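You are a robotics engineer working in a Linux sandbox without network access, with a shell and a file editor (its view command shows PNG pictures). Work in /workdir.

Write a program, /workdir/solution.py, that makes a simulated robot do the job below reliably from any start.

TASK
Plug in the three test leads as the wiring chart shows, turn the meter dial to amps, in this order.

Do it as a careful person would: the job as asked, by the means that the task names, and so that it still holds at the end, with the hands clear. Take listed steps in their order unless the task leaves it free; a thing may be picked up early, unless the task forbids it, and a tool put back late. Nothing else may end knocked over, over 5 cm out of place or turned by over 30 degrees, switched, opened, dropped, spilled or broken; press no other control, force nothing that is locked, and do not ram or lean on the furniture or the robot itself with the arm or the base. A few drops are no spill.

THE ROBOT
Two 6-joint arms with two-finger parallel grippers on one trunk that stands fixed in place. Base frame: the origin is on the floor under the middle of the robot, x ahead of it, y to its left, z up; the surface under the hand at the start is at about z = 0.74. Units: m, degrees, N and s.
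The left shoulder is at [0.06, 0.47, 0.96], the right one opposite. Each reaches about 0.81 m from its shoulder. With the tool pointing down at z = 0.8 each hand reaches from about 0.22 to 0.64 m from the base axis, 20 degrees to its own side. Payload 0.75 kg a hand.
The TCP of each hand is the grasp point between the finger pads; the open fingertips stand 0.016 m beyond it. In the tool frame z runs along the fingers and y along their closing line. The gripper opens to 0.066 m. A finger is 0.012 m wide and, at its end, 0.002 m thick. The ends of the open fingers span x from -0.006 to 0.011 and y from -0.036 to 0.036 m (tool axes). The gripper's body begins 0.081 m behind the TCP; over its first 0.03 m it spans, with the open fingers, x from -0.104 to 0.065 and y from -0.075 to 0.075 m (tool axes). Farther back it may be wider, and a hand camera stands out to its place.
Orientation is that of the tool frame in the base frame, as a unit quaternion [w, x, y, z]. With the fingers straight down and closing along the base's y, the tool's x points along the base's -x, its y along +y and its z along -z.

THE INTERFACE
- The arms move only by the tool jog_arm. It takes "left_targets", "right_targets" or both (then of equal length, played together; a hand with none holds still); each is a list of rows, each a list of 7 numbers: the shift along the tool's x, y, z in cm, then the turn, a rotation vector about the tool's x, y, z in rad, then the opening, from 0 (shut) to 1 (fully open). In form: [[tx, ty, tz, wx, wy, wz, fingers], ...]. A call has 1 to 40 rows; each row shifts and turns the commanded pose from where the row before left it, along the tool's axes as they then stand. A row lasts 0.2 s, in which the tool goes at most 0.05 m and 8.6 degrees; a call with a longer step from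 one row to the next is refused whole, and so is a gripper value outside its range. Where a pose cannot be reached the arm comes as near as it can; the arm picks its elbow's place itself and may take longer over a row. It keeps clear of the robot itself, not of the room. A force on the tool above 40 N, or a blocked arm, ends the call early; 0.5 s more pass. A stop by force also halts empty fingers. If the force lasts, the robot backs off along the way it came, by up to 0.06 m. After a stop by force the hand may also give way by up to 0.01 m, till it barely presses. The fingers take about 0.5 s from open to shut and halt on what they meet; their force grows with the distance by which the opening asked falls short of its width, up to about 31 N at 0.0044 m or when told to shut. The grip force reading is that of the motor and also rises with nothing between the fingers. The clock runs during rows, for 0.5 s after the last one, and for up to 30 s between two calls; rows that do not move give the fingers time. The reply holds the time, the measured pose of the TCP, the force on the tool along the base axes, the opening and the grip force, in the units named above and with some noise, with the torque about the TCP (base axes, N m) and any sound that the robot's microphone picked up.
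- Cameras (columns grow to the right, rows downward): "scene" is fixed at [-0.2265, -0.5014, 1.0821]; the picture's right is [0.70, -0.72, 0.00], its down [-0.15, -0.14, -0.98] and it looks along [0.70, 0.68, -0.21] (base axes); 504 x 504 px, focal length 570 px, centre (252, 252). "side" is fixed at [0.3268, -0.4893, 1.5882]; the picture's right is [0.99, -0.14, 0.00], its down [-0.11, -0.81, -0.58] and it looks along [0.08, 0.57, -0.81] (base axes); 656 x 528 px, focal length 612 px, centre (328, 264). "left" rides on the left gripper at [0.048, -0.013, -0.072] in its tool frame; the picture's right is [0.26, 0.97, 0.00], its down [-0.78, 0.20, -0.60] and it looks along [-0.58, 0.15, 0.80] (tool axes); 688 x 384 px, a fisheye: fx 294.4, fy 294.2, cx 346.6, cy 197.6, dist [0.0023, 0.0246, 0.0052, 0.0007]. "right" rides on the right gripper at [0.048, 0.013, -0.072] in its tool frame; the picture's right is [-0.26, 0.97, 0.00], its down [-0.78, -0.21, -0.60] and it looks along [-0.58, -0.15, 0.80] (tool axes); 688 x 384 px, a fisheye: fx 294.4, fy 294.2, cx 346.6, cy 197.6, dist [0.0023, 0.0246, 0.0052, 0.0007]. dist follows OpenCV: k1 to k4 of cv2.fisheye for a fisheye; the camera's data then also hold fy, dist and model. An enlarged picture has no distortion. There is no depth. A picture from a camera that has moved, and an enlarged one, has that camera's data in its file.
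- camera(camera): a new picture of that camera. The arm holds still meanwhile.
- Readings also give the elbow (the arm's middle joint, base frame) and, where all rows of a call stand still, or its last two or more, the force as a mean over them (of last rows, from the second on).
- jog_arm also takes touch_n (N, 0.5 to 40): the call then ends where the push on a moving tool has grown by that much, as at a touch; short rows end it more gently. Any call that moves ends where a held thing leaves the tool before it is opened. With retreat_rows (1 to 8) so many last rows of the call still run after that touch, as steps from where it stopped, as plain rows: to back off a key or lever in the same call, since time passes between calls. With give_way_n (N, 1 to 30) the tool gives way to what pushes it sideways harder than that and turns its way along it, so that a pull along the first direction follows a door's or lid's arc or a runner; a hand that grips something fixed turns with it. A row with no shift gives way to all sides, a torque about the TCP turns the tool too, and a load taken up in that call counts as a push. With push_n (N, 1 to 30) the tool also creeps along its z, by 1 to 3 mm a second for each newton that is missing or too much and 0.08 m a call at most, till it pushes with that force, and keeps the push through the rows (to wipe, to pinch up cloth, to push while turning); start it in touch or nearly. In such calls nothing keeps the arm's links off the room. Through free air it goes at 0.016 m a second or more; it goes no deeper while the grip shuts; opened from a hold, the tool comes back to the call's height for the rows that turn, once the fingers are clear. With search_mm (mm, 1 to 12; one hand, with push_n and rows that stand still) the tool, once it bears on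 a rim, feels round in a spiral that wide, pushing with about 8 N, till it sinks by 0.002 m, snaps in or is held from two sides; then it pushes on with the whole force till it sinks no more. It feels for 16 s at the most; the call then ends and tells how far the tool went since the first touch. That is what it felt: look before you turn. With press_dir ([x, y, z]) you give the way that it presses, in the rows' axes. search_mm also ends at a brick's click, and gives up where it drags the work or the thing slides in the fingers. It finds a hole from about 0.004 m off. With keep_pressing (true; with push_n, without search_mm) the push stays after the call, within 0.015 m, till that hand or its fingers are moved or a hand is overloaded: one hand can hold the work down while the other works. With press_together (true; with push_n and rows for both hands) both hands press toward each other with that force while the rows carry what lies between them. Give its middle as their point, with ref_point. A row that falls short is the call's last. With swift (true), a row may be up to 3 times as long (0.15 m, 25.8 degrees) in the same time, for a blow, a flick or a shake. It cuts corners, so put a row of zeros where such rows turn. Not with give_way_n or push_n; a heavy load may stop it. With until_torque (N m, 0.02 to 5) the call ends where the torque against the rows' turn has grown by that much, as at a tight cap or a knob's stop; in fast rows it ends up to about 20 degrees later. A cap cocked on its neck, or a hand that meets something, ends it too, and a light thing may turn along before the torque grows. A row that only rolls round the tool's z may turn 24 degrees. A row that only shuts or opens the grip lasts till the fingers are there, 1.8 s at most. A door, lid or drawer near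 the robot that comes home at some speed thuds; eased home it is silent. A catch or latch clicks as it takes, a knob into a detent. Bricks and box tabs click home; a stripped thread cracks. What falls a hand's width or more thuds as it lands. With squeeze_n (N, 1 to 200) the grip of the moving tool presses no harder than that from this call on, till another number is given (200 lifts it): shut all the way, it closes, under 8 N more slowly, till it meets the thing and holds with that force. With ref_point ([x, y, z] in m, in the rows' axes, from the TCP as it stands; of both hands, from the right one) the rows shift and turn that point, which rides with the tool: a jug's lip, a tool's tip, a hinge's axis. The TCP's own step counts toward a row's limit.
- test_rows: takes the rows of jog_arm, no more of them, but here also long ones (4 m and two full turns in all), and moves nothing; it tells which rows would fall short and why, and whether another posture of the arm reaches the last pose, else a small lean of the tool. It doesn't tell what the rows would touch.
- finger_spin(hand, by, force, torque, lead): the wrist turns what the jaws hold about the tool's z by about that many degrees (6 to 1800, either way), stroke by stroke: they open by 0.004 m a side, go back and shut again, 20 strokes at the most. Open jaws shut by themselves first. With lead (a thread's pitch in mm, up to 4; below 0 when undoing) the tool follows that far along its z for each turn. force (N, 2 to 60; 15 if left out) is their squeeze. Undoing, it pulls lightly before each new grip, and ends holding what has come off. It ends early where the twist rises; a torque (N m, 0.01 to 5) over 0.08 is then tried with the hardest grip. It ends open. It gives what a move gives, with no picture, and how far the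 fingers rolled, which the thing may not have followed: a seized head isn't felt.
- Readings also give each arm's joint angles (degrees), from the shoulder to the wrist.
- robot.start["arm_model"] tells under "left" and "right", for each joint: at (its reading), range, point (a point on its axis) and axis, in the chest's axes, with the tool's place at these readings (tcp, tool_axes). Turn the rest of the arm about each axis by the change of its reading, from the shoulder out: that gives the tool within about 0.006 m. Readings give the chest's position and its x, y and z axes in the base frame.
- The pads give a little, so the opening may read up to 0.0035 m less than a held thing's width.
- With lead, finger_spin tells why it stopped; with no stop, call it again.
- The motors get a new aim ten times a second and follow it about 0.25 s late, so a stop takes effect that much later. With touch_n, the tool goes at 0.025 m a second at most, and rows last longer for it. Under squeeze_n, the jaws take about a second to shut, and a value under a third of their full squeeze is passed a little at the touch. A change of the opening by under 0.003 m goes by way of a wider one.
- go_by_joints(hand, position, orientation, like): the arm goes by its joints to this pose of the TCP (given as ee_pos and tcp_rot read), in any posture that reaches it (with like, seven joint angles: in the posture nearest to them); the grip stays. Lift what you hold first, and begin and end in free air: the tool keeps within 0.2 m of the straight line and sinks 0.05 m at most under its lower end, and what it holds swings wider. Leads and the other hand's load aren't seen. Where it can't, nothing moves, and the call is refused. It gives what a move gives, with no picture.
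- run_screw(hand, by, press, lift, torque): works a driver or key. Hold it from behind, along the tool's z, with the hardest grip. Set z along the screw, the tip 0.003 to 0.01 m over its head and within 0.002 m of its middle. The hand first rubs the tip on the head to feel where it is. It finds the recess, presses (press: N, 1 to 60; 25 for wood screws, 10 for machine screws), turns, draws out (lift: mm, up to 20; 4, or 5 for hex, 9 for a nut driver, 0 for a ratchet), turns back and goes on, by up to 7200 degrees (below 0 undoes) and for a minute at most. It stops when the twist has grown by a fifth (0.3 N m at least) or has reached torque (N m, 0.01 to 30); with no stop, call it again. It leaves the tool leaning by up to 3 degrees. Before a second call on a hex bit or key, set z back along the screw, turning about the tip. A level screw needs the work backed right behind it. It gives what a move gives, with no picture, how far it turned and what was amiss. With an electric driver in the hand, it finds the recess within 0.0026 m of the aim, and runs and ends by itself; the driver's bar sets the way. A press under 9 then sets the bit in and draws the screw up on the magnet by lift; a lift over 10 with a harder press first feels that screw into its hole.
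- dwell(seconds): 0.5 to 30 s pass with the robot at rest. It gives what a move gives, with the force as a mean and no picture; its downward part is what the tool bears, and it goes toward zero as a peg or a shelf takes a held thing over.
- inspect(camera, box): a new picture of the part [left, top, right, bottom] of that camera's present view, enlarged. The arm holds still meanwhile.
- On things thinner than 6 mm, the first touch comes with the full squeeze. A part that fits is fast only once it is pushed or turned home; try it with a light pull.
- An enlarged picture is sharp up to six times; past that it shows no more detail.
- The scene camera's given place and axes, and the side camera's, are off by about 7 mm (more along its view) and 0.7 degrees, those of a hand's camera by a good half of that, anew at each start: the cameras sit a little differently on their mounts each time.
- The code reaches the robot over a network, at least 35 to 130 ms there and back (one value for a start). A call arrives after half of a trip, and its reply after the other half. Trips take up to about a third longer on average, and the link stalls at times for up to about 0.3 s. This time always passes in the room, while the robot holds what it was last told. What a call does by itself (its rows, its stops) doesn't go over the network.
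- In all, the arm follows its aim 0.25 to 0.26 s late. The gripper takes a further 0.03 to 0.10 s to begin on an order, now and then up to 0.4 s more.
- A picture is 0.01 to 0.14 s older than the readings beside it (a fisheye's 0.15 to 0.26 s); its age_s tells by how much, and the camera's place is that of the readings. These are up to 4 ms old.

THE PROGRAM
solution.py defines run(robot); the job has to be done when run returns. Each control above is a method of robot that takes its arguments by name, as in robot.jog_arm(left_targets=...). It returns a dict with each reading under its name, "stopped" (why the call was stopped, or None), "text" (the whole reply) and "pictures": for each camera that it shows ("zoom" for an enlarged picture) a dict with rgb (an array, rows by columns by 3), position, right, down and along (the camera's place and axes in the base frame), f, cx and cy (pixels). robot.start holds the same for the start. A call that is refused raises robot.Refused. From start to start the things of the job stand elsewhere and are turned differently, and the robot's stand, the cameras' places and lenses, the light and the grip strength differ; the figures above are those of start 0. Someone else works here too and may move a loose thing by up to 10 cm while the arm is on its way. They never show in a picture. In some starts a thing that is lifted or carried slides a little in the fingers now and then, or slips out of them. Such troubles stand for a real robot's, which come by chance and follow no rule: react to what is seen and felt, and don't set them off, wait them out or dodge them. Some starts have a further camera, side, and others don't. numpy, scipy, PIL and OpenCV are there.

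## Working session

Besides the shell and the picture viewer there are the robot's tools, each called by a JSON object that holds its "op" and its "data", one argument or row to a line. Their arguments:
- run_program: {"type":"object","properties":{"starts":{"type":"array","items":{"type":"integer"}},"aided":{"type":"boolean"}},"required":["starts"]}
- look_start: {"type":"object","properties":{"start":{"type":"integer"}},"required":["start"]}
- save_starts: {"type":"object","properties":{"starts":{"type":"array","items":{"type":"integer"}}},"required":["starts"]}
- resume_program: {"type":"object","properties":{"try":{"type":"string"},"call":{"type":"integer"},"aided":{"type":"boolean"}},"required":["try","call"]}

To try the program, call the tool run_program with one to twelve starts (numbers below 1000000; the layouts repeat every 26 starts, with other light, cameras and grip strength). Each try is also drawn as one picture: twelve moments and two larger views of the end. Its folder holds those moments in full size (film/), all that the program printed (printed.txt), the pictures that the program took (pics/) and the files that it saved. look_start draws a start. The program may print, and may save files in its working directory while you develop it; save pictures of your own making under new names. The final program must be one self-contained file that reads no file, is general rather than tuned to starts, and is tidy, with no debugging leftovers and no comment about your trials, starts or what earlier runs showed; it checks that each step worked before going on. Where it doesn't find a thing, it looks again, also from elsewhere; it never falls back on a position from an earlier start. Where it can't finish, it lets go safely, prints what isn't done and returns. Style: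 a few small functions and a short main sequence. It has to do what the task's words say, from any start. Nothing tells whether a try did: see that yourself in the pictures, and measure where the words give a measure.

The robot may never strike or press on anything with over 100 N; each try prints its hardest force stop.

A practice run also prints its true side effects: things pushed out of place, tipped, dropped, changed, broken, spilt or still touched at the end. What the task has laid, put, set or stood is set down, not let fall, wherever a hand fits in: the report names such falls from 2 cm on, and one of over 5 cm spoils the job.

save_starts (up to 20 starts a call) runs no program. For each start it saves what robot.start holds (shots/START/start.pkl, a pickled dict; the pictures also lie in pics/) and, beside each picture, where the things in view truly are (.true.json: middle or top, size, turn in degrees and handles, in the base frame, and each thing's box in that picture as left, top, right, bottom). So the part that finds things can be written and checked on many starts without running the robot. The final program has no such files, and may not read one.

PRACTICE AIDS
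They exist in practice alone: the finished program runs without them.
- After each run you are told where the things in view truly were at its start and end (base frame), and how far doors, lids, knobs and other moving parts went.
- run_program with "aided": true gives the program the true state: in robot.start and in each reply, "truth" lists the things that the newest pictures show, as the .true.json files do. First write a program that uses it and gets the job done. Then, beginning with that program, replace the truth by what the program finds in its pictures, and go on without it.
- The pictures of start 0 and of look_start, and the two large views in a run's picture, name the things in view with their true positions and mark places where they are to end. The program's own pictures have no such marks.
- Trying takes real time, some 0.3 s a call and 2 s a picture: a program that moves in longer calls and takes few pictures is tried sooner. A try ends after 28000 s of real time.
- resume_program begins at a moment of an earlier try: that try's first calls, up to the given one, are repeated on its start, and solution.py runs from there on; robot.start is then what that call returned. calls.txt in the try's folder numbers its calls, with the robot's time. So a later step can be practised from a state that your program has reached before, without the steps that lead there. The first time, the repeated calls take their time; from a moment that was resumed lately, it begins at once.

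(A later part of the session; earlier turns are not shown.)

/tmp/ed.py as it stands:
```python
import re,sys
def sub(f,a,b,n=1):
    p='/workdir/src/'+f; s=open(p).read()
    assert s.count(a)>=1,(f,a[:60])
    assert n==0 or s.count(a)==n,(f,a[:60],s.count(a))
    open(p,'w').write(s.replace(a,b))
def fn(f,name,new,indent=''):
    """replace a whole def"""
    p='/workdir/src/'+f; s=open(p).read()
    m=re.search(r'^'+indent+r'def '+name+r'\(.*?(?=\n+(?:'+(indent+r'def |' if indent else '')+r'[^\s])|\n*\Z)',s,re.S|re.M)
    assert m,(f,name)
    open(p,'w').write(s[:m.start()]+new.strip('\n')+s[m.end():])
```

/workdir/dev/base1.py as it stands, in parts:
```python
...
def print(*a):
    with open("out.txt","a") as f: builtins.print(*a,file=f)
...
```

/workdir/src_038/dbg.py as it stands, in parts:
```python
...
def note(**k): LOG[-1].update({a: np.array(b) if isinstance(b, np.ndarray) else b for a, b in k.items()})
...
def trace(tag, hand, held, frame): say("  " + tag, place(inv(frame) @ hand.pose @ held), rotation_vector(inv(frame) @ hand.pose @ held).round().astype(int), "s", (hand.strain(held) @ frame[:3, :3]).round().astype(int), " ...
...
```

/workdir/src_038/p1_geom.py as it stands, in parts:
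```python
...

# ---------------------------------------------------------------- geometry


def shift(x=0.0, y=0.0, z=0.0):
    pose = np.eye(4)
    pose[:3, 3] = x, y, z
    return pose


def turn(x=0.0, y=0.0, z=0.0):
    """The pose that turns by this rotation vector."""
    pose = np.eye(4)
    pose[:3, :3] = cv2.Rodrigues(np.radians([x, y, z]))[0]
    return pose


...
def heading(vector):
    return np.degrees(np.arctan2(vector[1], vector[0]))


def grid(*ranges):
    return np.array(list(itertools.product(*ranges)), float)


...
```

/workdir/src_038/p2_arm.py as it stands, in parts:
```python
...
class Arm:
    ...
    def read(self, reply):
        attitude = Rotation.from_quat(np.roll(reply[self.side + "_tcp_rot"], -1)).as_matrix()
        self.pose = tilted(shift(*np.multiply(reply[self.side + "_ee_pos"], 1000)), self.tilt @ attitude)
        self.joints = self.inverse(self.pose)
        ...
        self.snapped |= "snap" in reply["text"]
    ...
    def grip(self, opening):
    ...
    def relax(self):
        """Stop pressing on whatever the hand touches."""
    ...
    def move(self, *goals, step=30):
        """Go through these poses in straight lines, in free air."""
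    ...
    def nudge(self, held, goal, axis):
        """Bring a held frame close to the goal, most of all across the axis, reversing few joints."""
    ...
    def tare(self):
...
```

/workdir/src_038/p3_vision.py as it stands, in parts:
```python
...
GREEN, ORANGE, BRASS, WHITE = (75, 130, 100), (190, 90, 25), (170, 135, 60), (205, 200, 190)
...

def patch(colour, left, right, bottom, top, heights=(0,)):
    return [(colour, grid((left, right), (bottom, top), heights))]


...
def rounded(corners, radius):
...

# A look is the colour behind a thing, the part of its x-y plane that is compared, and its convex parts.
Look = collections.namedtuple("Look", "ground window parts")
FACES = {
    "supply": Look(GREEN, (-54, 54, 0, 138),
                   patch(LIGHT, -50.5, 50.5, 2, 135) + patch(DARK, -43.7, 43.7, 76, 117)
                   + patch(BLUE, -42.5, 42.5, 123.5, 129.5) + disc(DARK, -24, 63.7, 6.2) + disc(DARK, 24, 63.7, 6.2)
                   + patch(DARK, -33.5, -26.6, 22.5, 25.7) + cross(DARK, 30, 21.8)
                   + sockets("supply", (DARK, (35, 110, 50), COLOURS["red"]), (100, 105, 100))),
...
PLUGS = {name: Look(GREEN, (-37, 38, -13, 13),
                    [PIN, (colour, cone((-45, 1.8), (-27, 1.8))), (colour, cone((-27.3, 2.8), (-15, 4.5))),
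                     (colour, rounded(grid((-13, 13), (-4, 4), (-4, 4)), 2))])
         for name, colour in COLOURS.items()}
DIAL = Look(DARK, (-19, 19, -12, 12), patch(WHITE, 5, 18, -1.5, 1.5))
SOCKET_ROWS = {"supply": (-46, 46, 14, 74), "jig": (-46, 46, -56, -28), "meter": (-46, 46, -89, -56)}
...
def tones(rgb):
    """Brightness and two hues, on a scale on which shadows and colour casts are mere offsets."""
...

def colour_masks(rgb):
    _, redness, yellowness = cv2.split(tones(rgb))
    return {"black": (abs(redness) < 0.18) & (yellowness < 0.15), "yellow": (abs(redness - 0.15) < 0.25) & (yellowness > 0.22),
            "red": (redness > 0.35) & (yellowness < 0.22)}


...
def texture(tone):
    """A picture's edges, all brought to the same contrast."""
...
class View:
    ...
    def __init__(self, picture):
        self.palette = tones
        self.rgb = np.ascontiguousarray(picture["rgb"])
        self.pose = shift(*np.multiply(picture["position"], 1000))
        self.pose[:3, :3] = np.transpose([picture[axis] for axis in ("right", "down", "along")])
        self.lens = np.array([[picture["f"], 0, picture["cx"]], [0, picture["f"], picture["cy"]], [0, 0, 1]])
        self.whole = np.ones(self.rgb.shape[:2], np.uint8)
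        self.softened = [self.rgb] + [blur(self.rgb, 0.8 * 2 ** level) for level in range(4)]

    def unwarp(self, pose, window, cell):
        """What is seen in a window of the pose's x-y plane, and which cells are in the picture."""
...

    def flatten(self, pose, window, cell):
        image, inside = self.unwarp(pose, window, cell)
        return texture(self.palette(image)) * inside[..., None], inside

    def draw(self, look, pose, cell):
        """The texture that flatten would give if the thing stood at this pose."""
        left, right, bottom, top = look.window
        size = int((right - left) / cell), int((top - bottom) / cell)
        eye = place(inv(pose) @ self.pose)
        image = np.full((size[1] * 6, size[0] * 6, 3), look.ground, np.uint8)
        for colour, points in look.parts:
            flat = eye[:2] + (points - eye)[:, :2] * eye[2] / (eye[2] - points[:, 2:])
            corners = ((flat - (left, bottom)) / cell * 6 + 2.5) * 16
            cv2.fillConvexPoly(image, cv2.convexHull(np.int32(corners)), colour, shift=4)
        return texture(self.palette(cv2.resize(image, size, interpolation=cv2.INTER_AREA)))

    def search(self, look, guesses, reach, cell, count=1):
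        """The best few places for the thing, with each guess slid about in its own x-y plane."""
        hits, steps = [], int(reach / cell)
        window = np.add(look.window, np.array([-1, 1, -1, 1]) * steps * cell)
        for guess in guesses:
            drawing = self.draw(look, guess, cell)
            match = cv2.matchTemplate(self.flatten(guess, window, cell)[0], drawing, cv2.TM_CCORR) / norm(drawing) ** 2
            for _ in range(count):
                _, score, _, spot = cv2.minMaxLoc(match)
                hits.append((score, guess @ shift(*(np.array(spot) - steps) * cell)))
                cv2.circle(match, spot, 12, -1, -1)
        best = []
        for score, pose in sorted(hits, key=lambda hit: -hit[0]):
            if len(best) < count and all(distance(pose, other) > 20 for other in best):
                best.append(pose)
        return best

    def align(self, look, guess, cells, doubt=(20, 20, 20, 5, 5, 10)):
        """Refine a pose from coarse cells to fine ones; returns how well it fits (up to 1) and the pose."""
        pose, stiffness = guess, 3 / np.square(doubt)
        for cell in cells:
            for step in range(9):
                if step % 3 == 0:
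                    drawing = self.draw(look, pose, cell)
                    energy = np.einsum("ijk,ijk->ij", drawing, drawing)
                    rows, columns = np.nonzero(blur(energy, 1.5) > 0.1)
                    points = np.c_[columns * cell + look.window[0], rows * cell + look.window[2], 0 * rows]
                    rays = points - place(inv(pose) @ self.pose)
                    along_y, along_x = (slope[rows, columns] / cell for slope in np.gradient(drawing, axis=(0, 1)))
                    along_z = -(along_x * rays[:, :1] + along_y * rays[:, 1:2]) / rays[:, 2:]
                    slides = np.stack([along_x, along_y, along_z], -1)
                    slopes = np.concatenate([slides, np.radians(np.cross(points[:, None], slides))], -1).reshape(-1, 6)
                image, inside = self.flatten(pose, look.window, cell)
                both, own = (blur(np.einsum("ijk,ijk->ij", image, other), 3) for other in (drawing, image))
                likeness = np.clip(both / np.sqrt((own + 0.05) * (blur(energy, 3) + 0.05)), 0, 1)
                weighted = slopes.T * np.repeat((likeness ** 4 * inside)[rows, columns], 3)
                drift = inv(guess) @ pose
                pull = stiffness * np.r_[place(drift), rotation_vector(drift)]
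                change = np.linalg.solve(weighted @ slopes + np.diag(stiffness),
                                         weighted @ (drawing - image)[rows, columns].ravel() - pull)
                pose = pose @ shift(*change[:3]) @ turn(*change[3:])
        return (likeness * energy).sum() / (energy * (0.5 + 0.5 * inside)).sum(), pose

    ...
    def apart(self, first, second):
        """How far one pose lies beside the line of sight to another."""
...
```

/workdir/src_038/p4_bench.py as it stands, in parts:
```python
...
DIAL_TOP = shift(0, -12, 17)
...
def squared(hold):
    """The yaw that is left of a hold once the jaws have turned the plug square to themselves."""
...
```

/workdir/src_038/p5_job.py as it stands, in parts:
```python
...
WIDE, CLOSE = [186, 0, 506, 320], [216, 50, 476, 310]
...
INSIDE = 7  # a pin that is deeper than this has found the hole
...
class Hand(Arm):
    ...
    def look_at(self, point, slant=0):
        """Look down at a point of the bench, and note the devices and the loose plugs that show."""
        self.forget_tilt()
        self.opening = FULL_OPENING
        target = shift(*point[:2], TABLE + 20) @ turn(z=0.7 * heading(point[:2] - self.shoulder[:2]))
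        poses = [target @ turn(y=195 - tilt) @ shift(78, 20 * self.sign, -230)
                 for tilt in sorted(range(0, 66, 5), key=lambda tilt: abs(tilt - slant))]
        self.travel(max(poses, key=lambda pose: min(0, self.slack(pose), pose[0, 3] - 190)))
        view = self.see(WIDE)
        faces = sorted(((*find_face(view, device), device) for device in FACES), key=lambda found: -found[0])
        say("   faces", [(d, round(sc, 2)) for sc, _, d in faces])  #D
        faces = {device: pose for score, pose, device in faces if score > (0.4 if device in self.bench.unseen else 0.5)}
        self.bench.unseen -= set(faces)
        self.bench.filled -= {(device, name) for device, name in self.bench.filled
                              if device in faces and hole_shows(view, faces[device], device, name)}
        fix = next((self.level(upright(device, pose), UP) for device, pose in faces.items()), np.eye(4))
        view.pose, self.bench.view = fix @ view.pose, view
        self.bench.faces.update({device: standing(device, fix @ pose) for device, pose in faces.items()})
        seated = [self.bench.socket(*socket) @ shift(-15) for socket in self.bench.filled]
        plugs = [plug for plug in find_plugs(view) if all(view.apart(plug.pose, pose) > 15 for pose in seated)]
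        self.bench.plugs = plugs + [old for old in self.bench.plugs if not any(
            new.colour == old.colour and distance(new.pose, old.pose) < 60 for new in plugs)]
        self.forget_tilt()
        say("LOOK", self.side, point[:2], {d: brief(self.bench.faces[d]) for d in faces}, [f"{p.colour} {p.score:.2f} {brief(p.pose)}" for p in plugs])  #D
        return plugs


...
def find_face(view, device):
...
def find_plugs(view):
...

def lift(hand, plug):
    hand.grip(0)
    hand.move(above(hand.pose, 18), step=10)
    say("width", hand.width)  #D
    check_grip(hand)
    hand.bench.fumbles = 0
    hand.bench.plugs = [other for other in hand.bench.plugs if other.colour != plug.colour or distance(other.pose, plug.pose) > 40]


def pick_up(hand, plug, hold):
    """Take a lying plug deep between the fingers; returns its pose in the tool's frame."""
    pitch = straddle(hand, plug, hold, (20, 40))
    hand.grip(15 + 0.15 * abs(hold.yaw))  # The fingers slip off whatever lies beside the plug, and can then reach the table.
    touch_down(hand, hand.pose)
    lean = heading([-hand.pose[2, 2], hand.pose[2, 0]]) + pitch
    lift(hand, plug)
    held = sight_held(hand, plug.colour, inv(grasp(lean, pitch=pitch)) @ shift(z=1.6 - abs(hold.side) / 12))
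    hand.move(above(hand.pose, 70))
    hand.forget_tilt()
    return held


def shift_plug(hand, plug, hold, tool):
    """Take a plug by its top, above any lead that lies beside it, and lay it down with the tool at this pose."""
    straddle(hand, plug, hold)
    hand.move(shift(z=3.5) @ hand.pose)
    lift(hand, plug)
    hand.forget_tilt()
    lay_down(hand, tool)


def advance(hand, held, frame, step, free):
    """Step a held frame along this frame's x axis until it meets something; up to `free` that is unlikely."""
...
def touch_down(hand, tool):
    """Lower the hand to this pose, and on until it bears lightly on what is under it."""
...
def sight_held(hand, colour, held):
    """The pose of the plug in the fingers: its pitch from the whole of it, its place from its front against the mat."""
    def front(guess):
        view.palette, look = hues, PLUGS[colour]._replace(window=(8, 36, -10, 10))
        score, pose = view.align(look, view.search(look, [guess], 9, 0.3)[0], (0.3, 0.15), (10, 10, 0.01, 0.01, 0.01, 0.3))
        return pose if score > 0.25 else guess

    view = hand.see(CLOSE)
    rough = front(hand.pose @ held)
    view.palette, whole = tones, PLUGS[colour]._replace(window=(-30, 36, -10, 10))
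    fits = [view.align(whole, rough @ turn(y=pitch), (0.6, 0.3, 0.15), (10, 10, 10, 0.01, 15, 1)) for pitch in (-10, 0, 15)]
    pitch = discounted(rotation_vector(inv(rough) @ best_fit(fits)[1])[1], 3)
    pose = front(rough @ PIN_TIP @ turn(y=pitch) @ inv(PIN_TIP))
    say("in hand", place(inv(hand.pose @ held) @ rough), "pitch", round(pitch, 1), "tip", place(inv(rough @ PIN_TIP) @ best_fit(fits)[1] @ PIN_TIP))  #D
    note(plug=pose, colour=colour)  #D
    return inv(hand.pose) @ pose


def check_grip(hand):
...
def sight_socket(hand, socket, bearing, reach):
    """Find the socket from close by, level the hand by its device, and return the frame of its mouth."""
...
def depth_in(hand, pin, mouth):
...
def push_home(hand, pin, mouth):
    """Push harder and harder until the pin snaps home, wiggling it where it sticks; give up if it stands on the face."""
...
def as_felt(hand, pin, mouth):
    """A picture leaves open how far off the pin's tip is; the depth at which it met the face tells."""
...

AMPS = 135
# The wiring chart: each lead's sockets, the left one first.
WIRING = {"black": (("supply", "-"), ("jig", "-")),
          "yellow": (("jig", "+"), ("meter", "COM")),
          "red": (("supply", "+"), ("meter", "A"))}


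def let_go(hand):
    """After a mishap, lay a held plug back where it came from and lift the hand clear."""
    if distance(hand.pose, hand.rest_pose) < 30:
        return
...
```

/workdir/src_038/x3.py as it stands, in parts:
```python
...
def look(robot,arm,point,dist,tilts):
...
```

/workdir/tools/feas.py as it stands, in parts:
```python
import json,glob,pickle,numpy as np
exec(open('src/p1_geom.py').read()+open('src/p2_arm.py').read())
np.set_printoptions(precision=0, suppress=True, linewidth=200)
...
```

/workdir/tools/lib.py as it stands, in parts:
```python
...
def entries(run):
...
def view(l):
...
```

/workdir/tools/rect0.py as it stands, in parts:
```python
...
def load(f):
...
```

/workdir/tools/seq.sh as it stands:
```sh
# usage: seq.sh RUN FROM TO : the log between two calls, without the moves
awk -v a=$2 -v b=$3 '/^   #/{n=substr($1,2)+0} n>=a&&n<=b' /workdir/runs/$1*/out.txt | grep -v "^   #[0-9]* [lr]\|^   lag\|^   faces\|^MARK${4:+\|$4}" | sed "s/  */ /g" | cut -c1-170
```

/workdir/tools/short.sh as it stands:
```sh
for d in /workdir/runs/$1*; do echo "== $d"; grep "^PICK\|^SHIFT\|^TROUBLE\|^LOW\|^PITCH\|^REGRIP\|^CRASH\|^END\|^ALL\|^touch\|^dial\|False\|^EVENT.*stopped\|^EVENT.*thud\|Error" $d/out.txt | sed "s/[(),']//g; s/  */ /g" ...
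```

View /workdir/v/o.png

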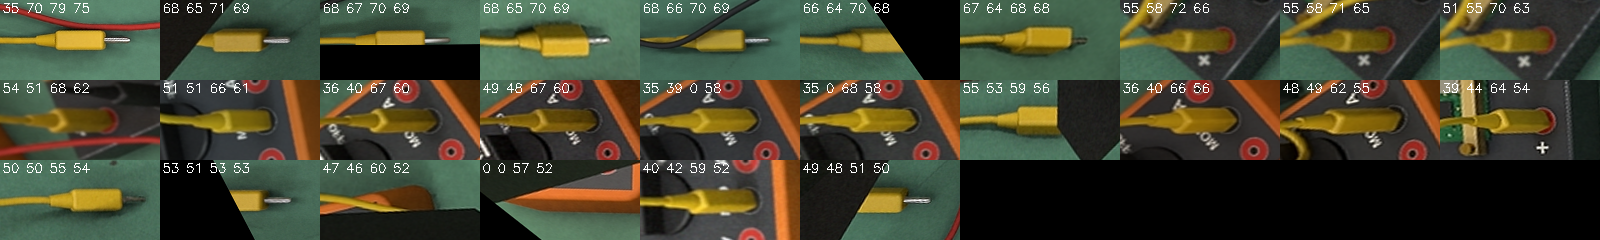

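```bash
cd /workdir && cat > /tmp/e1.py <<'EOF'
from ed import *
V='p3_vision.py'; J='p5_job.py'
s=open('/workdir/src/'+V).read()
import re
def cut(name):
    global s
    m=re.search(r'^def '+name+r'\(.*?\n\n\n',s,re.S|re.M); t=m.group(0); s=s.replace(t,''); return t
pal=cut('tones')+'''def muted(rgb):
    """Tones in which a red lead doesn't outshine what lies beside it."""
    return np.minimum(tones(rgb), np.float32([np.inf, 0.2, np.inf]))


'''+cut('hues')+'''def whiteness(rgb):
    """Brightness in which the coloured leads are dark."""
    return tones(np.repeat(np.min(rgb, axis=2, keepdims=True), 3, axis=2))


'''+cut('colour_masks')
s=s.replace('def patch(',pal+'def patch(',1)
open('/workdir/src/'+V,'w').write(s)
sub(V,'''# A look is the colour behind a thing, the part of its x-y plane that is compared, and its convex parts.
Look = collections.namedtuple("Look", "ground window parts")''','''# A look is the colour behind a thing, the part of its x-y plane that is compared, its convex parts, and in what palette.
Look = collections.namedtuple("Look", "ground window parts palette", defaults=[tones])''')
sub(V,'''(colour, rounded(grid((-13, 13), (-4, 4), (-4, 4)), 2))])''','''(colour, rounded(grid((-13, 13), (-4, 4), (-4, 4)), 2))], tones if name == "red" else muted)''')
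sub(V,'patch(WHITE, 5, 18, -1.5, 1.5))','patch(WHITE, 5, 18, -1.5, 1.5), whiteness)')
sub(V,'        self.palette = tones\n','')
sub(V,'''    def flatten(self, pose, window, cell):
        image, inside = self.unwarp(pose, window, cell)
        return texture(self.palette(image))''','''    def flatten(self, look, pose, cell):
        image, inside = self.unwarp(pose, look.window, cell)
        return texture(look.palette(image))''')
sub(V,'texture(self.palette(cv2','texture(look.palette(cv2')
sub(V,'window = np.add(look.window, np.array([-1, 1, -1, 1]) * steps * cell)','wider = look._replace(window=np.add(look.window, np.array([-1, 1, -1, 1]) * steps * cell))')
sub(V,'self.flatten(guess, window, cell)','self.flatten(wider, guess, cell)')
sub(V,'self.flatten(pose, look.window, cell)','self.flatten(look, pose, cell)')
sub(J,'view.palette, look = hues, PLUGS[colour]._replace(window=(8, 36, -10, 10))','look = PLUGS[colour]._replace(window=(8, 36, -10, 10), palette=hues)')
sub(J,'view.palette, whole = tones, PLUGS[colour]._replace(window=(-30, 36, -10, 10))','whole = PLUGS[colour]._replace(window=(-30, 36, -10, 10), palette=tones)')
EOF
cd /tmp && python3 e1.py && cd /workdir && cat tools/dialscore.py; cat > tools/t16.py <<'EOF'
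from lib import *
res=[]
for run in sorted(glob.glob('runs/03[68]_*')):
    E=entries(run); face0=None; out=[]
    for l in E:
        if l['args']['box']==WIDE and l['state'][l['args']['camera']+'_width']<.004:
            v=view(l); v.pose=l['pose']; look=FACES['meter']
            sc,face=find_face(v,'meter'); sc,face=v.align(look,face,(1.5,.8,.5))
            g=[face@DIAL_TOP@turn(z=180-a) for a in range(-6,142,3)]; r=[]
            for pal in tones,whiteness:
                D=DIAL._replace(palette=pal); p=v.search(D,g,1.5,.5)[0]; a=-heading(-(inv(face)@p)[:,0])
                s=v.align(D,p,[.5],(2,2,.1,.1,.1,2))[0]
                q=v.search(D,[face@DIAL_TOP@turn(z=180-b) for b in range(-6,142,3) if abs(b-a)>35],1.5,.5)[0]
                r+=[a,s,v.align(D,q,[.5],(2,2,.1,.1,.1,2))[0]]
            out.append("%d %.2f/%.2f > %d %.2f/%.2f"%tuple(np.round(r,2))); res.append(r)
            if len(out)>4: break
    print(run[5:],' | '.join(out))
res=np.array(res); print(np.percentile(res,[0,5,50,95,100],axis=0).round(2).tolist())
EOF
python3 tools/t16.py
```

```text
from lib import *
for run in sorted(sum([glob.glob('runs/'+a+'*') for a in sys.argv[1:]],[])):
    o=[]
    for l in entries(run):
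        if 'dial' in l:
            v=view(l);v.pose=l['pose'];o.append('%.2f'%v.align(DIAL,l['dial'],[0.5],(2,2,.1,.1,.1,2))[0])
    print(run,o)
036_start79 3 0.87/0.21 > 3 0.87/0.24 | 0 0.86/0.23 > 0 0.86/0.23 | 54 0.82/0.29 > 54 0.81/0.30 | 57 0.82/0.30 > 57 0.81/0.33 | 135 0.80/0.31 > 132 0.79/0.31
036_start81 0 0.88/0.19 > 0 0.87/0.23 | 0 0.87/0.21 > 0 0.86/0.21 | 135 0.84/0.31 > 135 0.82/0.31
036_start82 0 0.85/0.14 > 0 0.86/0.17 | 0 0.86/0.13 > 0 0.87/0.13 | 135 0.84/0.29 > 135 0.85/0.30
036_start83 3 0.83/0.21 > 3 0.84/0.22 | 0 0.83/0.24 > 0 0.83/0.25 | 135 0.83/0.28 > 135 0.84/0.28
036_start84 0 0.90/0.14 > 0 0.90/0.18 | 0 0.89/0.14 > 0 0.89/0.17 | 135 0.88/0.25 > 135 0.87/0.26
036_start86 3 0.81/0.13 > 3 0.80/0.13 | 0 0.80/0.14 > 0 0.79/0.14 | 129 0.73/0.28 > 129 0.71/0.27
036_start89 3 0.87/0.17 > 3 0.88/0.17 | 0 0.86/0.14 > 0 0.87/0.15 | 135 0.84/0.30 > 135 0.85/0.30
036_start90 3 0.78/0.19 > 3 0.77/0.21 | 0 0.78/0.18 > 0 0.77/0.19 | 135 0.74/0.25 > 135 0.73/0.28
036_start92 -3 0.87/0.15 > 0 0.86/0.17 | 0 0.85/0.13 > 0 0.84/0.13 | 135 0.85/0.28 > 135 0.84/0.30
036_start94 0 0.83/0.21 > 0 0.81/0.24 | 0 0.82/0.19 > 0 0.81/0.24 | 135 0.77/0.27 > 138 0.75/0.28
036_start95 
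036_start96 0 0.82/0.20 > 0 0.81/0.23 | 0 0.83/0.16 > 0 0.82/0.19 | 135 0.78/0.28 > 135 0.77/0.28
038_start100 3 0.82/0.16 > 3 0.81/0.20 | 0 0.82/0.16 > 0 0.81/0.17 | 135 0.75/0.29 > 135 0.73/0.29
038_start101 3 0.85/0.21 > 3 0.85/0.24 | 0 0.86/0.21 > 0 0.86/0.25 | 132 0.86/0.28 > 132 0.86/0.30
038_start102 3 0.90/0.19 > 3 0.90/0.23 | 0 0.89/0.17 > 0 0.89/0.20 | 135 0.86/0.31 > 135 0.86/0.31
038_start103 0 0.86/0.19 > 0 0.85/0.21 | 0 0.85/0.19 > 0 0.85/0.21 | 135 0.81/0.31 > 135 0.80/0.31
038_start106 0 0.76/0.19 > 3 0.77/0.23 | 0 0.77/0.18 > -3 0.78/0.21 | 129 0.54/0.27 > 126 0.71/0.31 | 126 0.44/0.27 > 126 0.61/0.32 | 126 0.33/0.27 > 126 0.45/0.27
038_start111 0 0.85/0.16 > 0 0.84/0.18 | 0 0.84/0.14 > 0 0.83/0.16 | 135 0.81/0.30 > 135 0.80/0.30
038_start113 0 0.85/0.14 > 0 0.84/0.17 | 0 0.86/0.15 > 0 0.86/0.17 | 129 0.85/0.31 > 129 0.84/0.33 | 129 0.85/0.30 > 129 0.84/0.31 | 135 0.85/0.28 > 135 0.84/0.30
038_start114 0 0.86/0.13 > 0 0.85/0.14 | 0 0.87/0.12 > 0 0.87/0.13 | 135 0.85/0.30 > 135 0.85/0.30
038_start121 0 0.85/0.15 > 0 0.85/0.18 | 0 0.84/0.18 > 0 0.84/0.20 | 135 0.80/0.29 > 135 0.80/0.30
038_start97 0 0.86/0.22 > 0 0.86/0.28 | 0 0.88/0.19 > 0 0.88/0.23 | 126 0.87/0.23 > 129 0.85/0.26 | 129 0.86/0.25 > 129 0.85/0.27 | 135 0.87/0.28 > 135 0.86/0.30
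038_start98 0 0.87/0.19 > 0 0.86/0.25 | 0 0.86/0.23 > 0 0.85/0.24 | 135 0.81/0.31 > 135 0.80/0.32 | 135 0.81/0.28 > 138 0.80/0.29 | 135 0.82/0.31 > 135 0.81/0.31
038_start99 
[[-3.0, 0.33, 0.12, -3.0, 0.45, 0.13], [0.0, 0.74, 0.13, 0.0, 0.73, 0.14], [3.0, 0.85, 0.21, 3.0, 0.84, 0.24], [135.0, 0.89, 0.31, 135.0, 0.88, 0.31], [135.0, 0.9, 0.31, 138.0, 0.9, 0.33]]
```

```bash
cd /workdir && sh tools/short.sh 038_start99 | cut -c1-110; grep -n "REGRIP" runs/03*/out.txt | cut -c1-60
```

```text
== /workdir/runs/038_start99
PICK black 399 125 741|84 left for supply - [ 40. -7. -24.]
touch [4.4 0.4 0. ] on face [0. 1.3 7.3]
REGRIP
REGRIP
REGRIP
RESULT supply - False
TROUBLE #110 the plug didnt go into supply -
PICK black 464 123 766|13 left for supply - [40. 0. 0.]
TROUBLE #148 the plug isnt in the fingers
EVENT #150 stopped in row 4 left hand: the force on the tool passed its limit at 40 N the readings are from af
SHIFT black 461 125 775|12 left to 382 173 757|-137 [-26. 0. 180.]
TROUBLE #185 the plug isnt in the fingers
EVENT #187 stopped in row 4 left hand: the force on the tool passed its limit at 40 N the readings are from af
PICK black 382 -220 741|-88 right for jig - [40. 0. 0.]
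PICK black 458 137 756|4 left for supply - [40. 0. 12.]
TROUBLE #277 the plug isnt in the fingers
SHIFT black 458 138 760|4 left to 379 191 756|34 [40. 0. 0.]
TROUBLE #332 the plug isnt in the fingers
PICK black 448 150 776|5 left for supply - [40. 0. 24.]
PITCH 27 [0.47 0.48 0.54]
TROUBLE #372 the plug isnt in the fingers
EVENT #375 stopped in row 10 left hand: the held thing left the tool; the commanded pose is now the measured o
SHIFT black 449 264 743|72 left to 293 202 756|132 [-4. 0. 0.]
TROUBLE #391 the black plug isnt where it was seen
PICK black 448 264 743|72 left for supply - [ 40. -14. -24.]
PICK yellow 359 91 747|84 right for jig + [40. 0. 12.]
touch [-1.2 -2.2 -1. ] on face [ 0. -1.8 -3. ]
PICK yellow 401 -255 749|-99 right for meter COM [40. 0. 24.]
SHIFT red 218 205 744|90 left to 290 195 756|-89 [ -4. -20. 180.]
TROUBLE #563 the plug isnt in the fingers
SHIFT red 212 219 745|88 left to 314 202 756|73 [-4. 20. 0.]
TROUBLE #591 the plug isnt in the fingers
SHIFT red 205 204 746|95 left to 291 192 756|95 [40. 20. 30.]
TROUBLE #619 the plug isnt in the fingers
SHIFT red 202 204 745|96 left to 292 192 756|96 [40. 20. 30.]
TROUBLE #647 the plug isnt in the fingers
SHIFT red 199 203 746|99 left to 271 193 756|114 [40. 20. 30.]
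TROUBLE #675 the plug isnt in the fingers
TROUBLE #689 a plug lies out of reach
TROUBLE #703 a plug lies out of reach
CRASH " line 1144 in <genexpr>
 if s.last[time] > 1300: raise RuntimeErrortoo long
RuntimeError: too long
END t 1303.0 rt 1529
runs/031_start0/out.txt:983:REGRIP
runs/031_start0/out.txt:987:REGRIP
runs/031_start0/out.txt:991:REGRIP
runs/031_start7/out.txt:103:REGRIP
runs/031_start7/out.txt:975:REGRIP
runs/031_start7/out.txt:979:REGRIP
runs/031_start7/out.txt:983:REGRIP
runs/034_start28/out.txt:608:REGRIP
runs/034_start28/out.txt:618:REGRIP
runs/034_start28/out.txt:622:REGRIP
runs/034_start33/out.txt:114:REGRIP
runs/034_start35/out.txt:116:REGRIP
runs/034_start35/out.txt:404:REGRIP
runs/034_start41/out.txt:105:REGRIP
runs/035_start49/out.txt:111:REGRIP
runs/035_start49/out.txt:552:REGRIP
runs/035_start49/out.txt:860:REGRIP
runs/035_start61/out.txt:681:REGRIP
runs/036_start79/out.txt:345:REGRIP
runs/036_start79/out.txt:371:REGRIP
runs/036_start79/out.txt:395:REGRIP
runs/036_start90/out.txt:136:REGRIP
runs/037_start79/out.txt:105:REGRIP
runs/038_start113/out.txt:544:REGRIP
runs/038_start99/out.txt:142:REGRIP
runs/038_start99/out.txt:168:REGRIP
runs/038_start99/out.txt:194:REGRIP
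```

```bash
cd /workdir && sh tools/seq.sh 038_start99 26 84 | cut -c1-100; sed -n 505,560p runs/038_start113/out.txt | grep -v "^   #\|^   lag" | sed "s/  */ /g"; sed -n 100,150p runs/036_start90/out.txt | grep -v "^   #\|^   lag" | sed "s/  */ /g"
```

```text
width 10.9
 #28 pic
in hand [-2.9 -0. -0. ] pitch 0.3 tip [ 1.4 -0.6 -3.9]
INSERT ('supply', '-') left bearing [11. 90.] [ 57. 41. 92. -56. 47. -69.]
 #31 pic
socket 0.79 moved [-6.1 2.2 -1.8] tilt [ 0. -1.2 0. ]
 #34 pic
socket 0.69 moved [1.1 2.2 0.3] tilt [ 0.4 -0.8 -0. ]
 step [-5.1 -1.1 -0.2] [0 0 1] s [0 1 0] F [ 3 -6 -5]
 step [-2.9 -1.1 -0.2] [0 0 1] s [0 1 0] F [ 3 -8 -3]
 step [-1.6 -0.2 -0.7] [1 0 0] s [2 1 1] F [ 7 -12 -4]
 step [-1.2 -0.3 -0.8] [1 0 0] s [4 2 2] F [ 8 -15 -5]
 push 3 [-1.2 -0.3 -0.6] [0 0 0] s [4 2 1] F [ 9 -10 -6]
 push 5 [-1.1 -0.3 -0.5] [0 0 0] s [6 3 2] F [ 11 -11 -6]
 push 7 [-1. -0.1 -0.6] [0 0 1] s [8 4 2] F [ 14 -15 -8]
 push 9 [-0.9 0.1 -0.6] [0 0 1] s [11 5 3] F [ 15 -13 -8]
 push 11 [-0.1 0.8 -0.4] [0 0 1] s [12 6 4] F [ 16 -14 -6]
 #45 pic
socket 0.62 moved [-0.6 1.6 0. ] tilt [ 0.3 -0.8 -0. ]
touch [4.4 0.4 0. ] on face [0. 1.3 7.3]
 #48 pic
socket 0.66 moved [ 0.2 -1.2 0.1] tilt [ 0.3 -0.7 -0. ]
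 step [-5. 0.4 -0.2] [0 0 0] s [0 0 0] F [ 3 -6 -4]
 step [-2. 0.5 -1.1] [0 0 0] s [ 0 -1 1] F [ 6 -11 -3]
 step [-1.1 -0.7 -0.4] [0 0 0] s [1 0 2] F [ 7 -13 -5]
 step [-1. -0.9 -0.4] [0 0 0] s [3 1 2] F [ 6 -10 -4]
 step [-0.9 -0.8 -0.5] [0 0 0] s [6 2 2] F [ 9 -8 -4]
 push 3 [-0.9 -0.4 0.1] [0 0 0] s [4 1 1] F [ 8 -13 -6]
 push 5 [-0.3 0. -0.2] [-1 0 1] s [6 2 2] F [ 10 -13 -5]
 push 7 [-0.1 0.1 -0.2] [-1 0 1] s [8 4 3] F [10 -5 -4]
 push 9 [ 0.2 0.4 -0.6] [-1 0 1] s [11 5 4] F [ 14 -11 -6]
 push 11 [4.9 1.9 0.1] [0 0 1] s [9 4 4] F [10 -8 -4]
 push 12 [7.7 2.2 0.2] [-1 0 1] s [12 5 4] F [ 15 -13 -6]
 push 14 [ 8. 2.2 -0. ] [-1 0 1] s [17 6 5] F [ 19 -16 -7]
 push 16 [ 9.4 1.4 -2.3] [0 4 1] s [17 9 6] F [17 -6 -9]
 push 18 [ 9.7 1.3 -3. ] [0 4 1] s [21 10 8] F [21 -8 -7]
 push 20 [10.4 2.6 -2.9] [0 1 5] s [24 11 10] F [ 25 -13 -7]
 push 22 [11.4 1.6 -3.1] [-1 -2 3] s [26 11 13] F [25 3 -9]
 push 24 [13. 0.8 -4.7] [-1 0 0] s [26 13 14] F [26 3 -7]
REGRIP
 push 3 [20.6 2.6 -2.9] [0 0 0] s [3 2 1] F [ 10 -14 -4]
 push 5 [21.2 2.8 -2.9] [0 0 1] s [5 3 2] F [ 12 -15 -6]
 push 7 [22. 2.7 -3.2] [0 0 0] s [8 4 3] F [11 -7 -5]
 push 9 [23.7 3.1 -3.2] [0 0 1] s [9 5 3] F [11 -6 -5]
 push 11 [24. 3.1 -3.2] [0 0 1] s [13 7 4] F [ 15 -11 -3]
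 push 13 [24.1 3.2 -3.2] [0 0 1] s [16 8 5] F [17 -9 -4]
 push 15 [24.6 2.8 -3.5] [0 2 0] s [17 11 5] F [18 -5 -8]
 push 17 [24.5 4. -3.5] [0 1 3] s [21 11 7] F [ 25 -15 -9]
 push 19 [24.3 3.9 -3.6] [-1 -2 2] s [23 11 9] F [ 26 1 -12]
 push 21 [24.5 2.7 -3.6] [-1 -1 0] s [24 13 9] F [24 3 -9]
 push 23 [24.7 2.8 -3.7] [0 3 0] s [27 17 8] F [ 25 -12 -4]
REGRIP
 push 3 [24.1 3. -3.4] [-1 1 1] s [4 1 1] F [ 7 -4 -6]
 push 5 [24.3 3. -3.4] [-1 0 1] s [6 3 2] F [ 9 -4 -7]
socket 0.64 moved [-5.1 -5.8 4. ] tilt [-1.1 1.8 0. ]
socket 0.65 moved [0.2 2.3 0.6] tilt [-1.3 2.1 0. ]
 step [-4.6 -0. 0.9] [ 1 -1 1] s [ 0 0 -1] F [ 1 -8 -4]
 step [-2. 0.5 0.8] [ 1 -1 1] s [ 0 -1 -1] F [ 2 -13 -4]
 step [0.3 0.8 0.2] [ 1 -1 1] s [ 0 -1 -1] F [ 3 -13 -5]
 step [ 0.6 -0.2 0.1] [1 0 1] s [ 2 -1 -1] F [ 5 -15 -6]
 step [ 0.8 -0.6 -0.2] [1 0 1] s [ 4 -1 -1] F [ 6 -17 -7]
 push 3 [1.7 0.5 0.8] [1 0 2] s [4 1 0] F [ 3 -14 -5]
 push 5 [3.8 0.8 1.1] [1 0 2] s [5 2 0] F [ 4 -2 -3]
 push 7 [5. 0.8 0.8] [1 0 2] s [9 3 1] F [ 7 -5 -5]
 push 9 [8.3 1.4 1. ] [1 0 2] s [10 4 1] F [ 7 -4 -3]
 push 11 [ 8.7 0.9 -0.6] [0 0 1] s [15 6 3] F [11 9 -5]
 push 13 [ 8.9 0.9 -1. ] [0 0 1] s [18 7 4] F [14 5 -6]
 push 15 [ 9.9 1.7 -3.3] [1 4 0] s [20 9 5] F [15 -1 -5]
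 push 17 [10.1 1.8 -3.9] [1 4 0] s [24 10 6] F [18 0 -5]
 push 19 [10.7 2.6 -3. ] [0 1 4] s [27 11 7] F [ 18 -10 -3]
 push 21 [10.2 1.4 -2.6] [ 0 -2 2] s [31 11 9] F [22 9 -4]
 push 23 [10.3 0.6 -3. ] [ 0 0 -2] s [32 13 9] F [22 7 -4]
REGRIP
 push 3 [15.9 2.1 -1.8] [0 0 0] s [4 2 1] F [ 5 -11 -5]
 push 5 [15.9 2.1 -1.7] [0 0 0] s [7 3 1] F [ 6 -12 -4]
 push 7 [16.1 2.2 -1.8] [0 0 0] s [10 4 2] F [ 8 -9 -3]
 push 9 [16.3 2.3 -1.8] [0 0 0] s [13 6 2] F [ 9 -3 -3]
 push 11 [16.9 2.3 -1.9] [0 0 0] s [15 7 3] F [ 9 -1 -3]
 push 13 [18.2 2.5 -1.7] [0 0 0] s [17 8 3] F [ 12 -10 -4]
 push 15 [18.6 2.5 -1.8] [0 0 0] s [21 10 4] F [14 -3 -3]
 step [-6.3 -0.9 -0.5] [0 0 0] s [1 1 1] F [ 5 -9 -4]
 step [-3.7 -0.5 0.3] [0 0 0] s [1 1 0] F [ 4 -10 -3]
 step [-0.7 0.5 0.7] [0 0 0] s [ 0 0 -1] F [ 5 -6 -4]
 step [ 0.8 -0.2 -0.4] [0 0 0] s [1 0 0] F [ 5 -8 -3]
 step [ 2.4 -1.1 -0.5] [0 0 0] s [1 1 0] F [ 7 -8 -2]
 step [ 2.8 -1.1 -0.5] [0 0 0] s [3 2 1] F [ 7 -5 -2]
 step [ 4.1 -1. -0.6] [0 0 0] s [5 3 1] F [ 8 -5 -3]
 push 3 [ 5.2 -1.2 -0.4] [0 0 0] s [1 1 1] F [ 4 -3 -4]
 push 5 [ 6.4 -1.2 -0. ] [-1 0 0] s [3 2 1] F [ 5 -2 -2]
 push 7 [ 7.2 -1.5 -0.1] [ 0 0 -1] s [5 3 2] F [ 8 -5 -4]
 push 9 [ 8.3 -1.6 -0.1] [-1 0 0] s [6 5 3] F [11 -9 0]
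 push 11 [ 9.2 -1.7 -0.2] [0 0 0] s [8 6 4] F [13 -8 -1]
 push 13 [ 9.8 -1.8 0. ] [-1 0 0] s [10 6 4] F [14 -7 -2]
 push 15 [10.4 -2.4 -2.4] [ 0 3 -1] s [11 9 6] F [14 1 -5]
 push 17 [11. -1.1 -1.8] [-1 0 3] s [14 9 7] F [19 -7 -2]
 push 19 [12.9 -1. -0.9] [-1 -3 1] s [14 7 9] F [18 1 -5]
 push 21 [13.2 -1.1 -0.9] [-1 -3 1] s [17 9 9] F [22 -1 -5]
 push 23 [14.4 -2.4 -2.4] [ 0 0 -2] s [17 11 11] F [21 2 -5]
REGRIP
 push 3 [17.3 -2.2 -1.2] [0 0 0] s [2 1 1] F [ 11 -12 -4]
 push 5 [17.4 -2.2 -1.3] [0 0 0] s [4 2 2] F [11 -8 -3]
EVENT #64 ['heard: snap']
 push 7 [17.6 -2.2 -1.3] [0 0 0] s [6 3 3] F [12 -9 -3]
RESULT ('supply', '-') True
socket 0.41 moved [-0.2 -2.7 1.2] tilt [ 3.5 -0.2 0. ]
pin at [18.8 0.6 -2.1] [-0.4 -0.8 0.4]
```

```bash
cd /workdir && cat > /tmp/e2.py <<'EOF'
from ed import *
V='p3_vision.py'; J='p5_job.py'; B='p4_bench.py'
sub(J,'''        seated = [self.bench.socket(*socket) @ shift(-15) for socket in self.bench.filled]
        plugs = [plug for plug in find_plugs(view) if all(view.apart(plug.pose, pose) > 15 for pose in seated)]
''','''        plugs = [plug for plug in find_plugs(view) if all(
            view.apart(plug.pose, self.bench.socket(*socket) @ shift(-15)) > (35 if socket in WIRING[plug.colour] else 15)
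            for socket in self.bench.filled)]
''')
sub(J,'''AMPS = 135
# The wiring chart: each lead's sockets, the left one first.
WIRING = {"black": (("supply", "-"), ("jig", "-")),
          "yellow": (("jig", "+"), ("meter", "COM")),
          "red": (("supply", "+"), ("meter", "A"))}


''','''# ---------------------------------------------------------------- the job


''')
sub('p1_geom.py','''
# ---------------------------------------------------------------- geometry
''','''
# The wiring chart: each lead's sockets, the left one first.
WIRING = {"black": (("supply", "-"), ("jig", "-")),
          "yellow": (("jig", "+"), ("meter", "COM")),
          "red": (("supply", "+"), ("meter", "A"))}
AMPS = 135  # the dial's last mark, clockwise from OFF

# ---------------------------------------------------------------- geometry
''')
sub(J,'''def lift(hand, plug):''','''def close_in(hand, hold):
    """Narrow the jaws, so that the fingers slip off whatever lies beside the plug and reach the table."""
    hand.grip(15 + 0.15 * abs(hold.yaw - squared(hold)))
    touch_down(hand, hand.pose)


def lift(hand, plug):''')
sub(J,'''    hand.grip(15 + 0.15 * abs(hold.yaw))  # The fingers slip off whatever lies beside the plug, and can then reach the table.
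    touch_down(hand, hand.pose)
''','''    close_in(hand, hold)
''')
sub(J,'''    hand.move(shift(z=3.5) @ hand.pose)
''','''    if abs(hold.side) > 10:
        close_in(hand, hold)
    else:
        hand.move(shift(z=3.5 - abs(hold.side) / 5) @ hand.pose)
''')
fn(J,'feed','''
def regrip(hand, pin, mouth):
    """Let go of a plug that sticks askew, so that it lines up with the hole, and take it again."""
    depth = min(depth_in(hand, pin, mouth), 12)
    hand.relax()
    hand.grip(16)
    hand.nudge(pin, mouth @ shift(depth - 1.5), mouth[:3, 0])
    hand.tare()
    hand.grip(0)
    trace(f"REGRIP {depth:.1f} {hand.width:.1f}", hand, pin, mouth)  #D
    check_grip(hand)


def seat(hand, pin, socket, bearing):
    """Push the pin home, and again while a picture shows it part of the way in; false if it stands on the face."""
    mouth = hand.bench.socket(*socket, bearing)
    for needed in [3] + [INSIDE] * 4:
        push_home(hand, pin, mouth)
        if hand.snapped:
            break
        with contextlib.suppress(Trouble):  # The fingers may hide the socket by now.
            mouth = sight_socket(hand, socket, bearing, 8)
        if depth_in(hand, pin, mouth) < needed:
            return False
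        if depth_in(hand, pin, mouth) > INSIDE:
            regrip(hand, pin, mouth)
    return True


def feed(hand, pin, socket, bearing):
    """Set the pin into the socket and seat it; if it lands on the face, lift it and aim a little differently."""
    for aim in ((0, 0.3), (0, 0.8), (0, -1.2), (0.8, 2), (-1, 0), (1, -2)):
        mouth = hand.bench.socket(*socket, bearing) @ shift(0, *aim)
        hand.move(mouth @ shift(-20) @ inv(pin), mouth @ shift(-11) @ inv(pin), step=10)
        hand.nudge(pin, mouth @ shift(-7), mouth[:3, 0])
        hand.tare()
        check_grip(hand)
        mouth = sight_socket(hand, socket, bearing, 8)
        note(pin=pin)  #D
        advance(hand, pin, mouth @ shift(0, *aim), 2.5, -3.5)
        if seat(hand, pin, socket, bearing):
            return
        pin = as_felt(hand, pin, hand.bench.socket(*socket, bearing))
''')
EOF
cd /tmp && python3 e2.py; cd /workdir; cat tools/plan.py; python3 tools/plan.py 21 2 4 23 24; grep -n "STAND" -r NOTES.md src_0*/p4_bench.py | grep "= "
```

```text
from lib import *
class R: start=pickle.load(open('shots/0/start.pkl','rb'))
A=[Arm(R,'left'),Arm(R,'right')]
def layout(s):
    T=[]
    for d in glob.glob('shots/*'):
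        if int(d.split('/')[1])%26==s:
            for f in glob.glob(d+'/pics/*.true.json'):
                X=json.load(open(f)); T+=X if isinstance(X,list) else X.get('things',X)
    os.makedirs('/tmp/lay',exist_ok=True); pickle.dump(T,open('/tmp/lay/truth.pkl','wb')); return truth('/tmp/lay')
for n in (map(int,sys.argv[1:]) if sys.argv[1:] else range(26)):
    F,PL=layout(n); b=Bench(); b.faces=F; b.plugs=[Plug(0,c,p) for c,p in PL]; out=[]; t=time.time()
    if len(F)<3: print(n,'faces missing'); continue
    for c in WIRING:
        for k,s in enumerate(WIRING[c]):
            ps=[p for cc,p in PL if cc==c and (p[1,0]>0)==(k==0)]
            if not ps: out.append('?'); b.filled.add(s); continue
            pl=b.plan_plugging(A,ps[0],s)
            if pl: out.append("%s%d,%d,%d m%d b%d"%(pl[0].side[0],*pl[1],*b.best_bearing(pl[0],s,grasp(pl[1].lean))))
            else:
                try:
                    a,h,T=b.plan_shifting(A,ps[0],s,b.socket(*WIRING[c][0]) if k else None); out.append("SHIFT %s%d,%d,%d d%d %s"%(a.side[0],*h,distance(T,ps[0]),"(%d %d|%d)->(%d %d|%d)"%(*place(ps[0])[:2],heading(ps[0][:,0]),*place(T)[:2],heading((T@inv(grasp(h.lean,0,squared(h))))[:,0]))))
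                except Trouble: out.append('NONE')
            b.filled.add(s)
    print(n,round(time.time()-t),' | '.join(out))
21 faces missing
2 1 l40,0,0 m14 b90 | r40,0,12 m6 b-80 | SHIFT l29,0,0 d429 (383 340|85)->(357 -88|-49) | r26,14,24 m11 b-90 | l40,14,24 m14 b90 | r40,-14,-24 m8 b-120
4 1 l40,0,0 m12 b80 | r40,0,12 m7 b-80 | l40,0,0 m10 b-100 | r40,0,-12 m12 b-90 | l40,14,24 m13 b90 | r40,-14,-24 m7 b-100
23 1 l40,-14,-24 m14 b90 | r40,0,0 m11 b-90 | SHIFT l-26,0,180 d328 (344 215|90)->(359 -113|-59) | r40,0,0 m10 b-110 | l40,14,24 m14 b90 | r40,-7,-24 m8 b-120
24 1 l40,-14,-24 m12 b80 | r40,0,12 m10 b-90 | r40,0,-24 m10 b-100 | r40,0,12 m10 b-110 | l40,0,0 m13 b90 | r40,0,0 m8 b-120
src_028/p4_bench.py:7:STAND = ((-500, -420, 0), (166, 420, 825))
src_028/p4_bench.py:48:        boxes = [(np.eye(4), STAND)] + [(face, BODIES[device]) for device, face in self.faces.items()]
src_031/p4_bench.py:7:STAND = ((-500, -420, 0), (180, 420, 835))
src_031/p4_bench.py:54:        boxes = [(np.eye(4), STAND)] + [(face, BODIES[device]) for device, face in self.faces.items()]
src_036/p4_bench.py:7:STAND = ((-500, -420, 0), (186, 420, 835))
src_036/p4_bench.py:68:        boxes = [(np.eye(4), STAND)] + [(face, BODIES[device]) for device, face in self.faces.items()]
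src_038/p4_bench.py:7:STAND = ((-500, -420, 0), (186, 420, 835))
src_038/p4_bench.py:68:        boxes = [(np.eye(4), STAND)] + [(face, BODIES[device]) for device, face in self.faces.items()]
```

```bash
cd /workdir && grep -o "red -\?[0-9.]* (2[0-9]* [12][0-9]* [0-9]*|[0-9]*)" runs/038_start99/out.txt | head; ls shots; ls runs/038_start99; python3 - <<'EOF'
import json,glob
for f in glob.glob('/workdir/shots/21/pics/*.true.json'):
    X=json.load(open(f)); X=X if isinstance(X,list) else X.get('things',X)
    print(f,[(t['name'],t['centre']) for t in X if 'red' in t['name'] or 'supp' in t['name']])
EOF
grep -l "(2[01][0-9] [12][0-9][0-9] 7" runs/*/out.txt; python3 tools/ov.py 038_start99 4 450 $(sh tools/seq.sh 038_start99 545 563 | grep pic | sed 's/ #//; s/ pic/f/' | tail -4)
```

```text
red 0.28 (219 232 736|90)
red 0.24 (220 228 742|90)
red 0.28 (224 218 739|89)
red 0.29 (220 228 740|90)
red 0.27 (224 218 739|89)
red 0.28 (219 232 737|90)
red 0.29 (219 224 744|90)
red 0.26 (218 205 744|90)
red 0.29 (220 224 744|90)
red 0.83 (219 222 735|89)
0
1
10
11
12
13
14
15
16
17
18
19
2
20
21
22
23
24
25
26
27
28
29
3
30
31
32
33
34
35
36
37
38
39
4
5
6
7
8
9
calls.pkl
calls.txt
film
film.png
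log.pkl
out.txt
pics
printed.txt
solution.py
state122.pkl
state159.pkl
state195.pkl
state215.pkl
state235.pkl
state289.pkl
state29.pkl
state344.pkl
state384.pkl
state402.pkl
state423.pkl
state445.pkl
state464.pkl
state502.pkl
state521.pkl
state543.pkl
state574.pkl
state602.pkl
state630.pkl
state658.pkl
state686.pkl
state700.pkl
state8.pkl
/workdir/shots/21/pics/000_side.true.json [('red test lead', [0.232, -0.03, 0.743]), ('red banana plug', [0.22, 0.232, 0.746]), ('red banana plug', [0.245, -0.292, 0.746]), ('bench supply', [0.572, 0.133, 0.81])]
/workdir/shots/21/pics/000_scene.true.json [('red test lead', [0.232, -0.03, 0.743]), ('red banana plug', [0.22, 0.232, 0.746]), ('red banana plug', [0.245, -0.292, 0.746]), ('bench supply', [0.572, 0.133, 0.81])]
/workdir/shots/21/pics/000_right.true.json [('red test lead', [0.232, -0.03, 0.743]), ('red banana plug', [0.22, 0.232, 0.746]), ('red banana plug', [0.245, -0.292, 0.746]), ('bench supply', [0.572, 0.133, 0.81])]
/workdir/shots/21/pics/000_left.true.json [('red test lead', [0.232, -0.03, 0.743]), ('red banana plug', [0.22, 0.232, 0.746]), ('red banana plug', [0.245, -0.292, 0.746]), ('bench supply', [0.572, 0.133, 0.81])]
runs/036_start79/out.txt
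runs/037_start79/out.txt
runs/038_start99/out.txt
```

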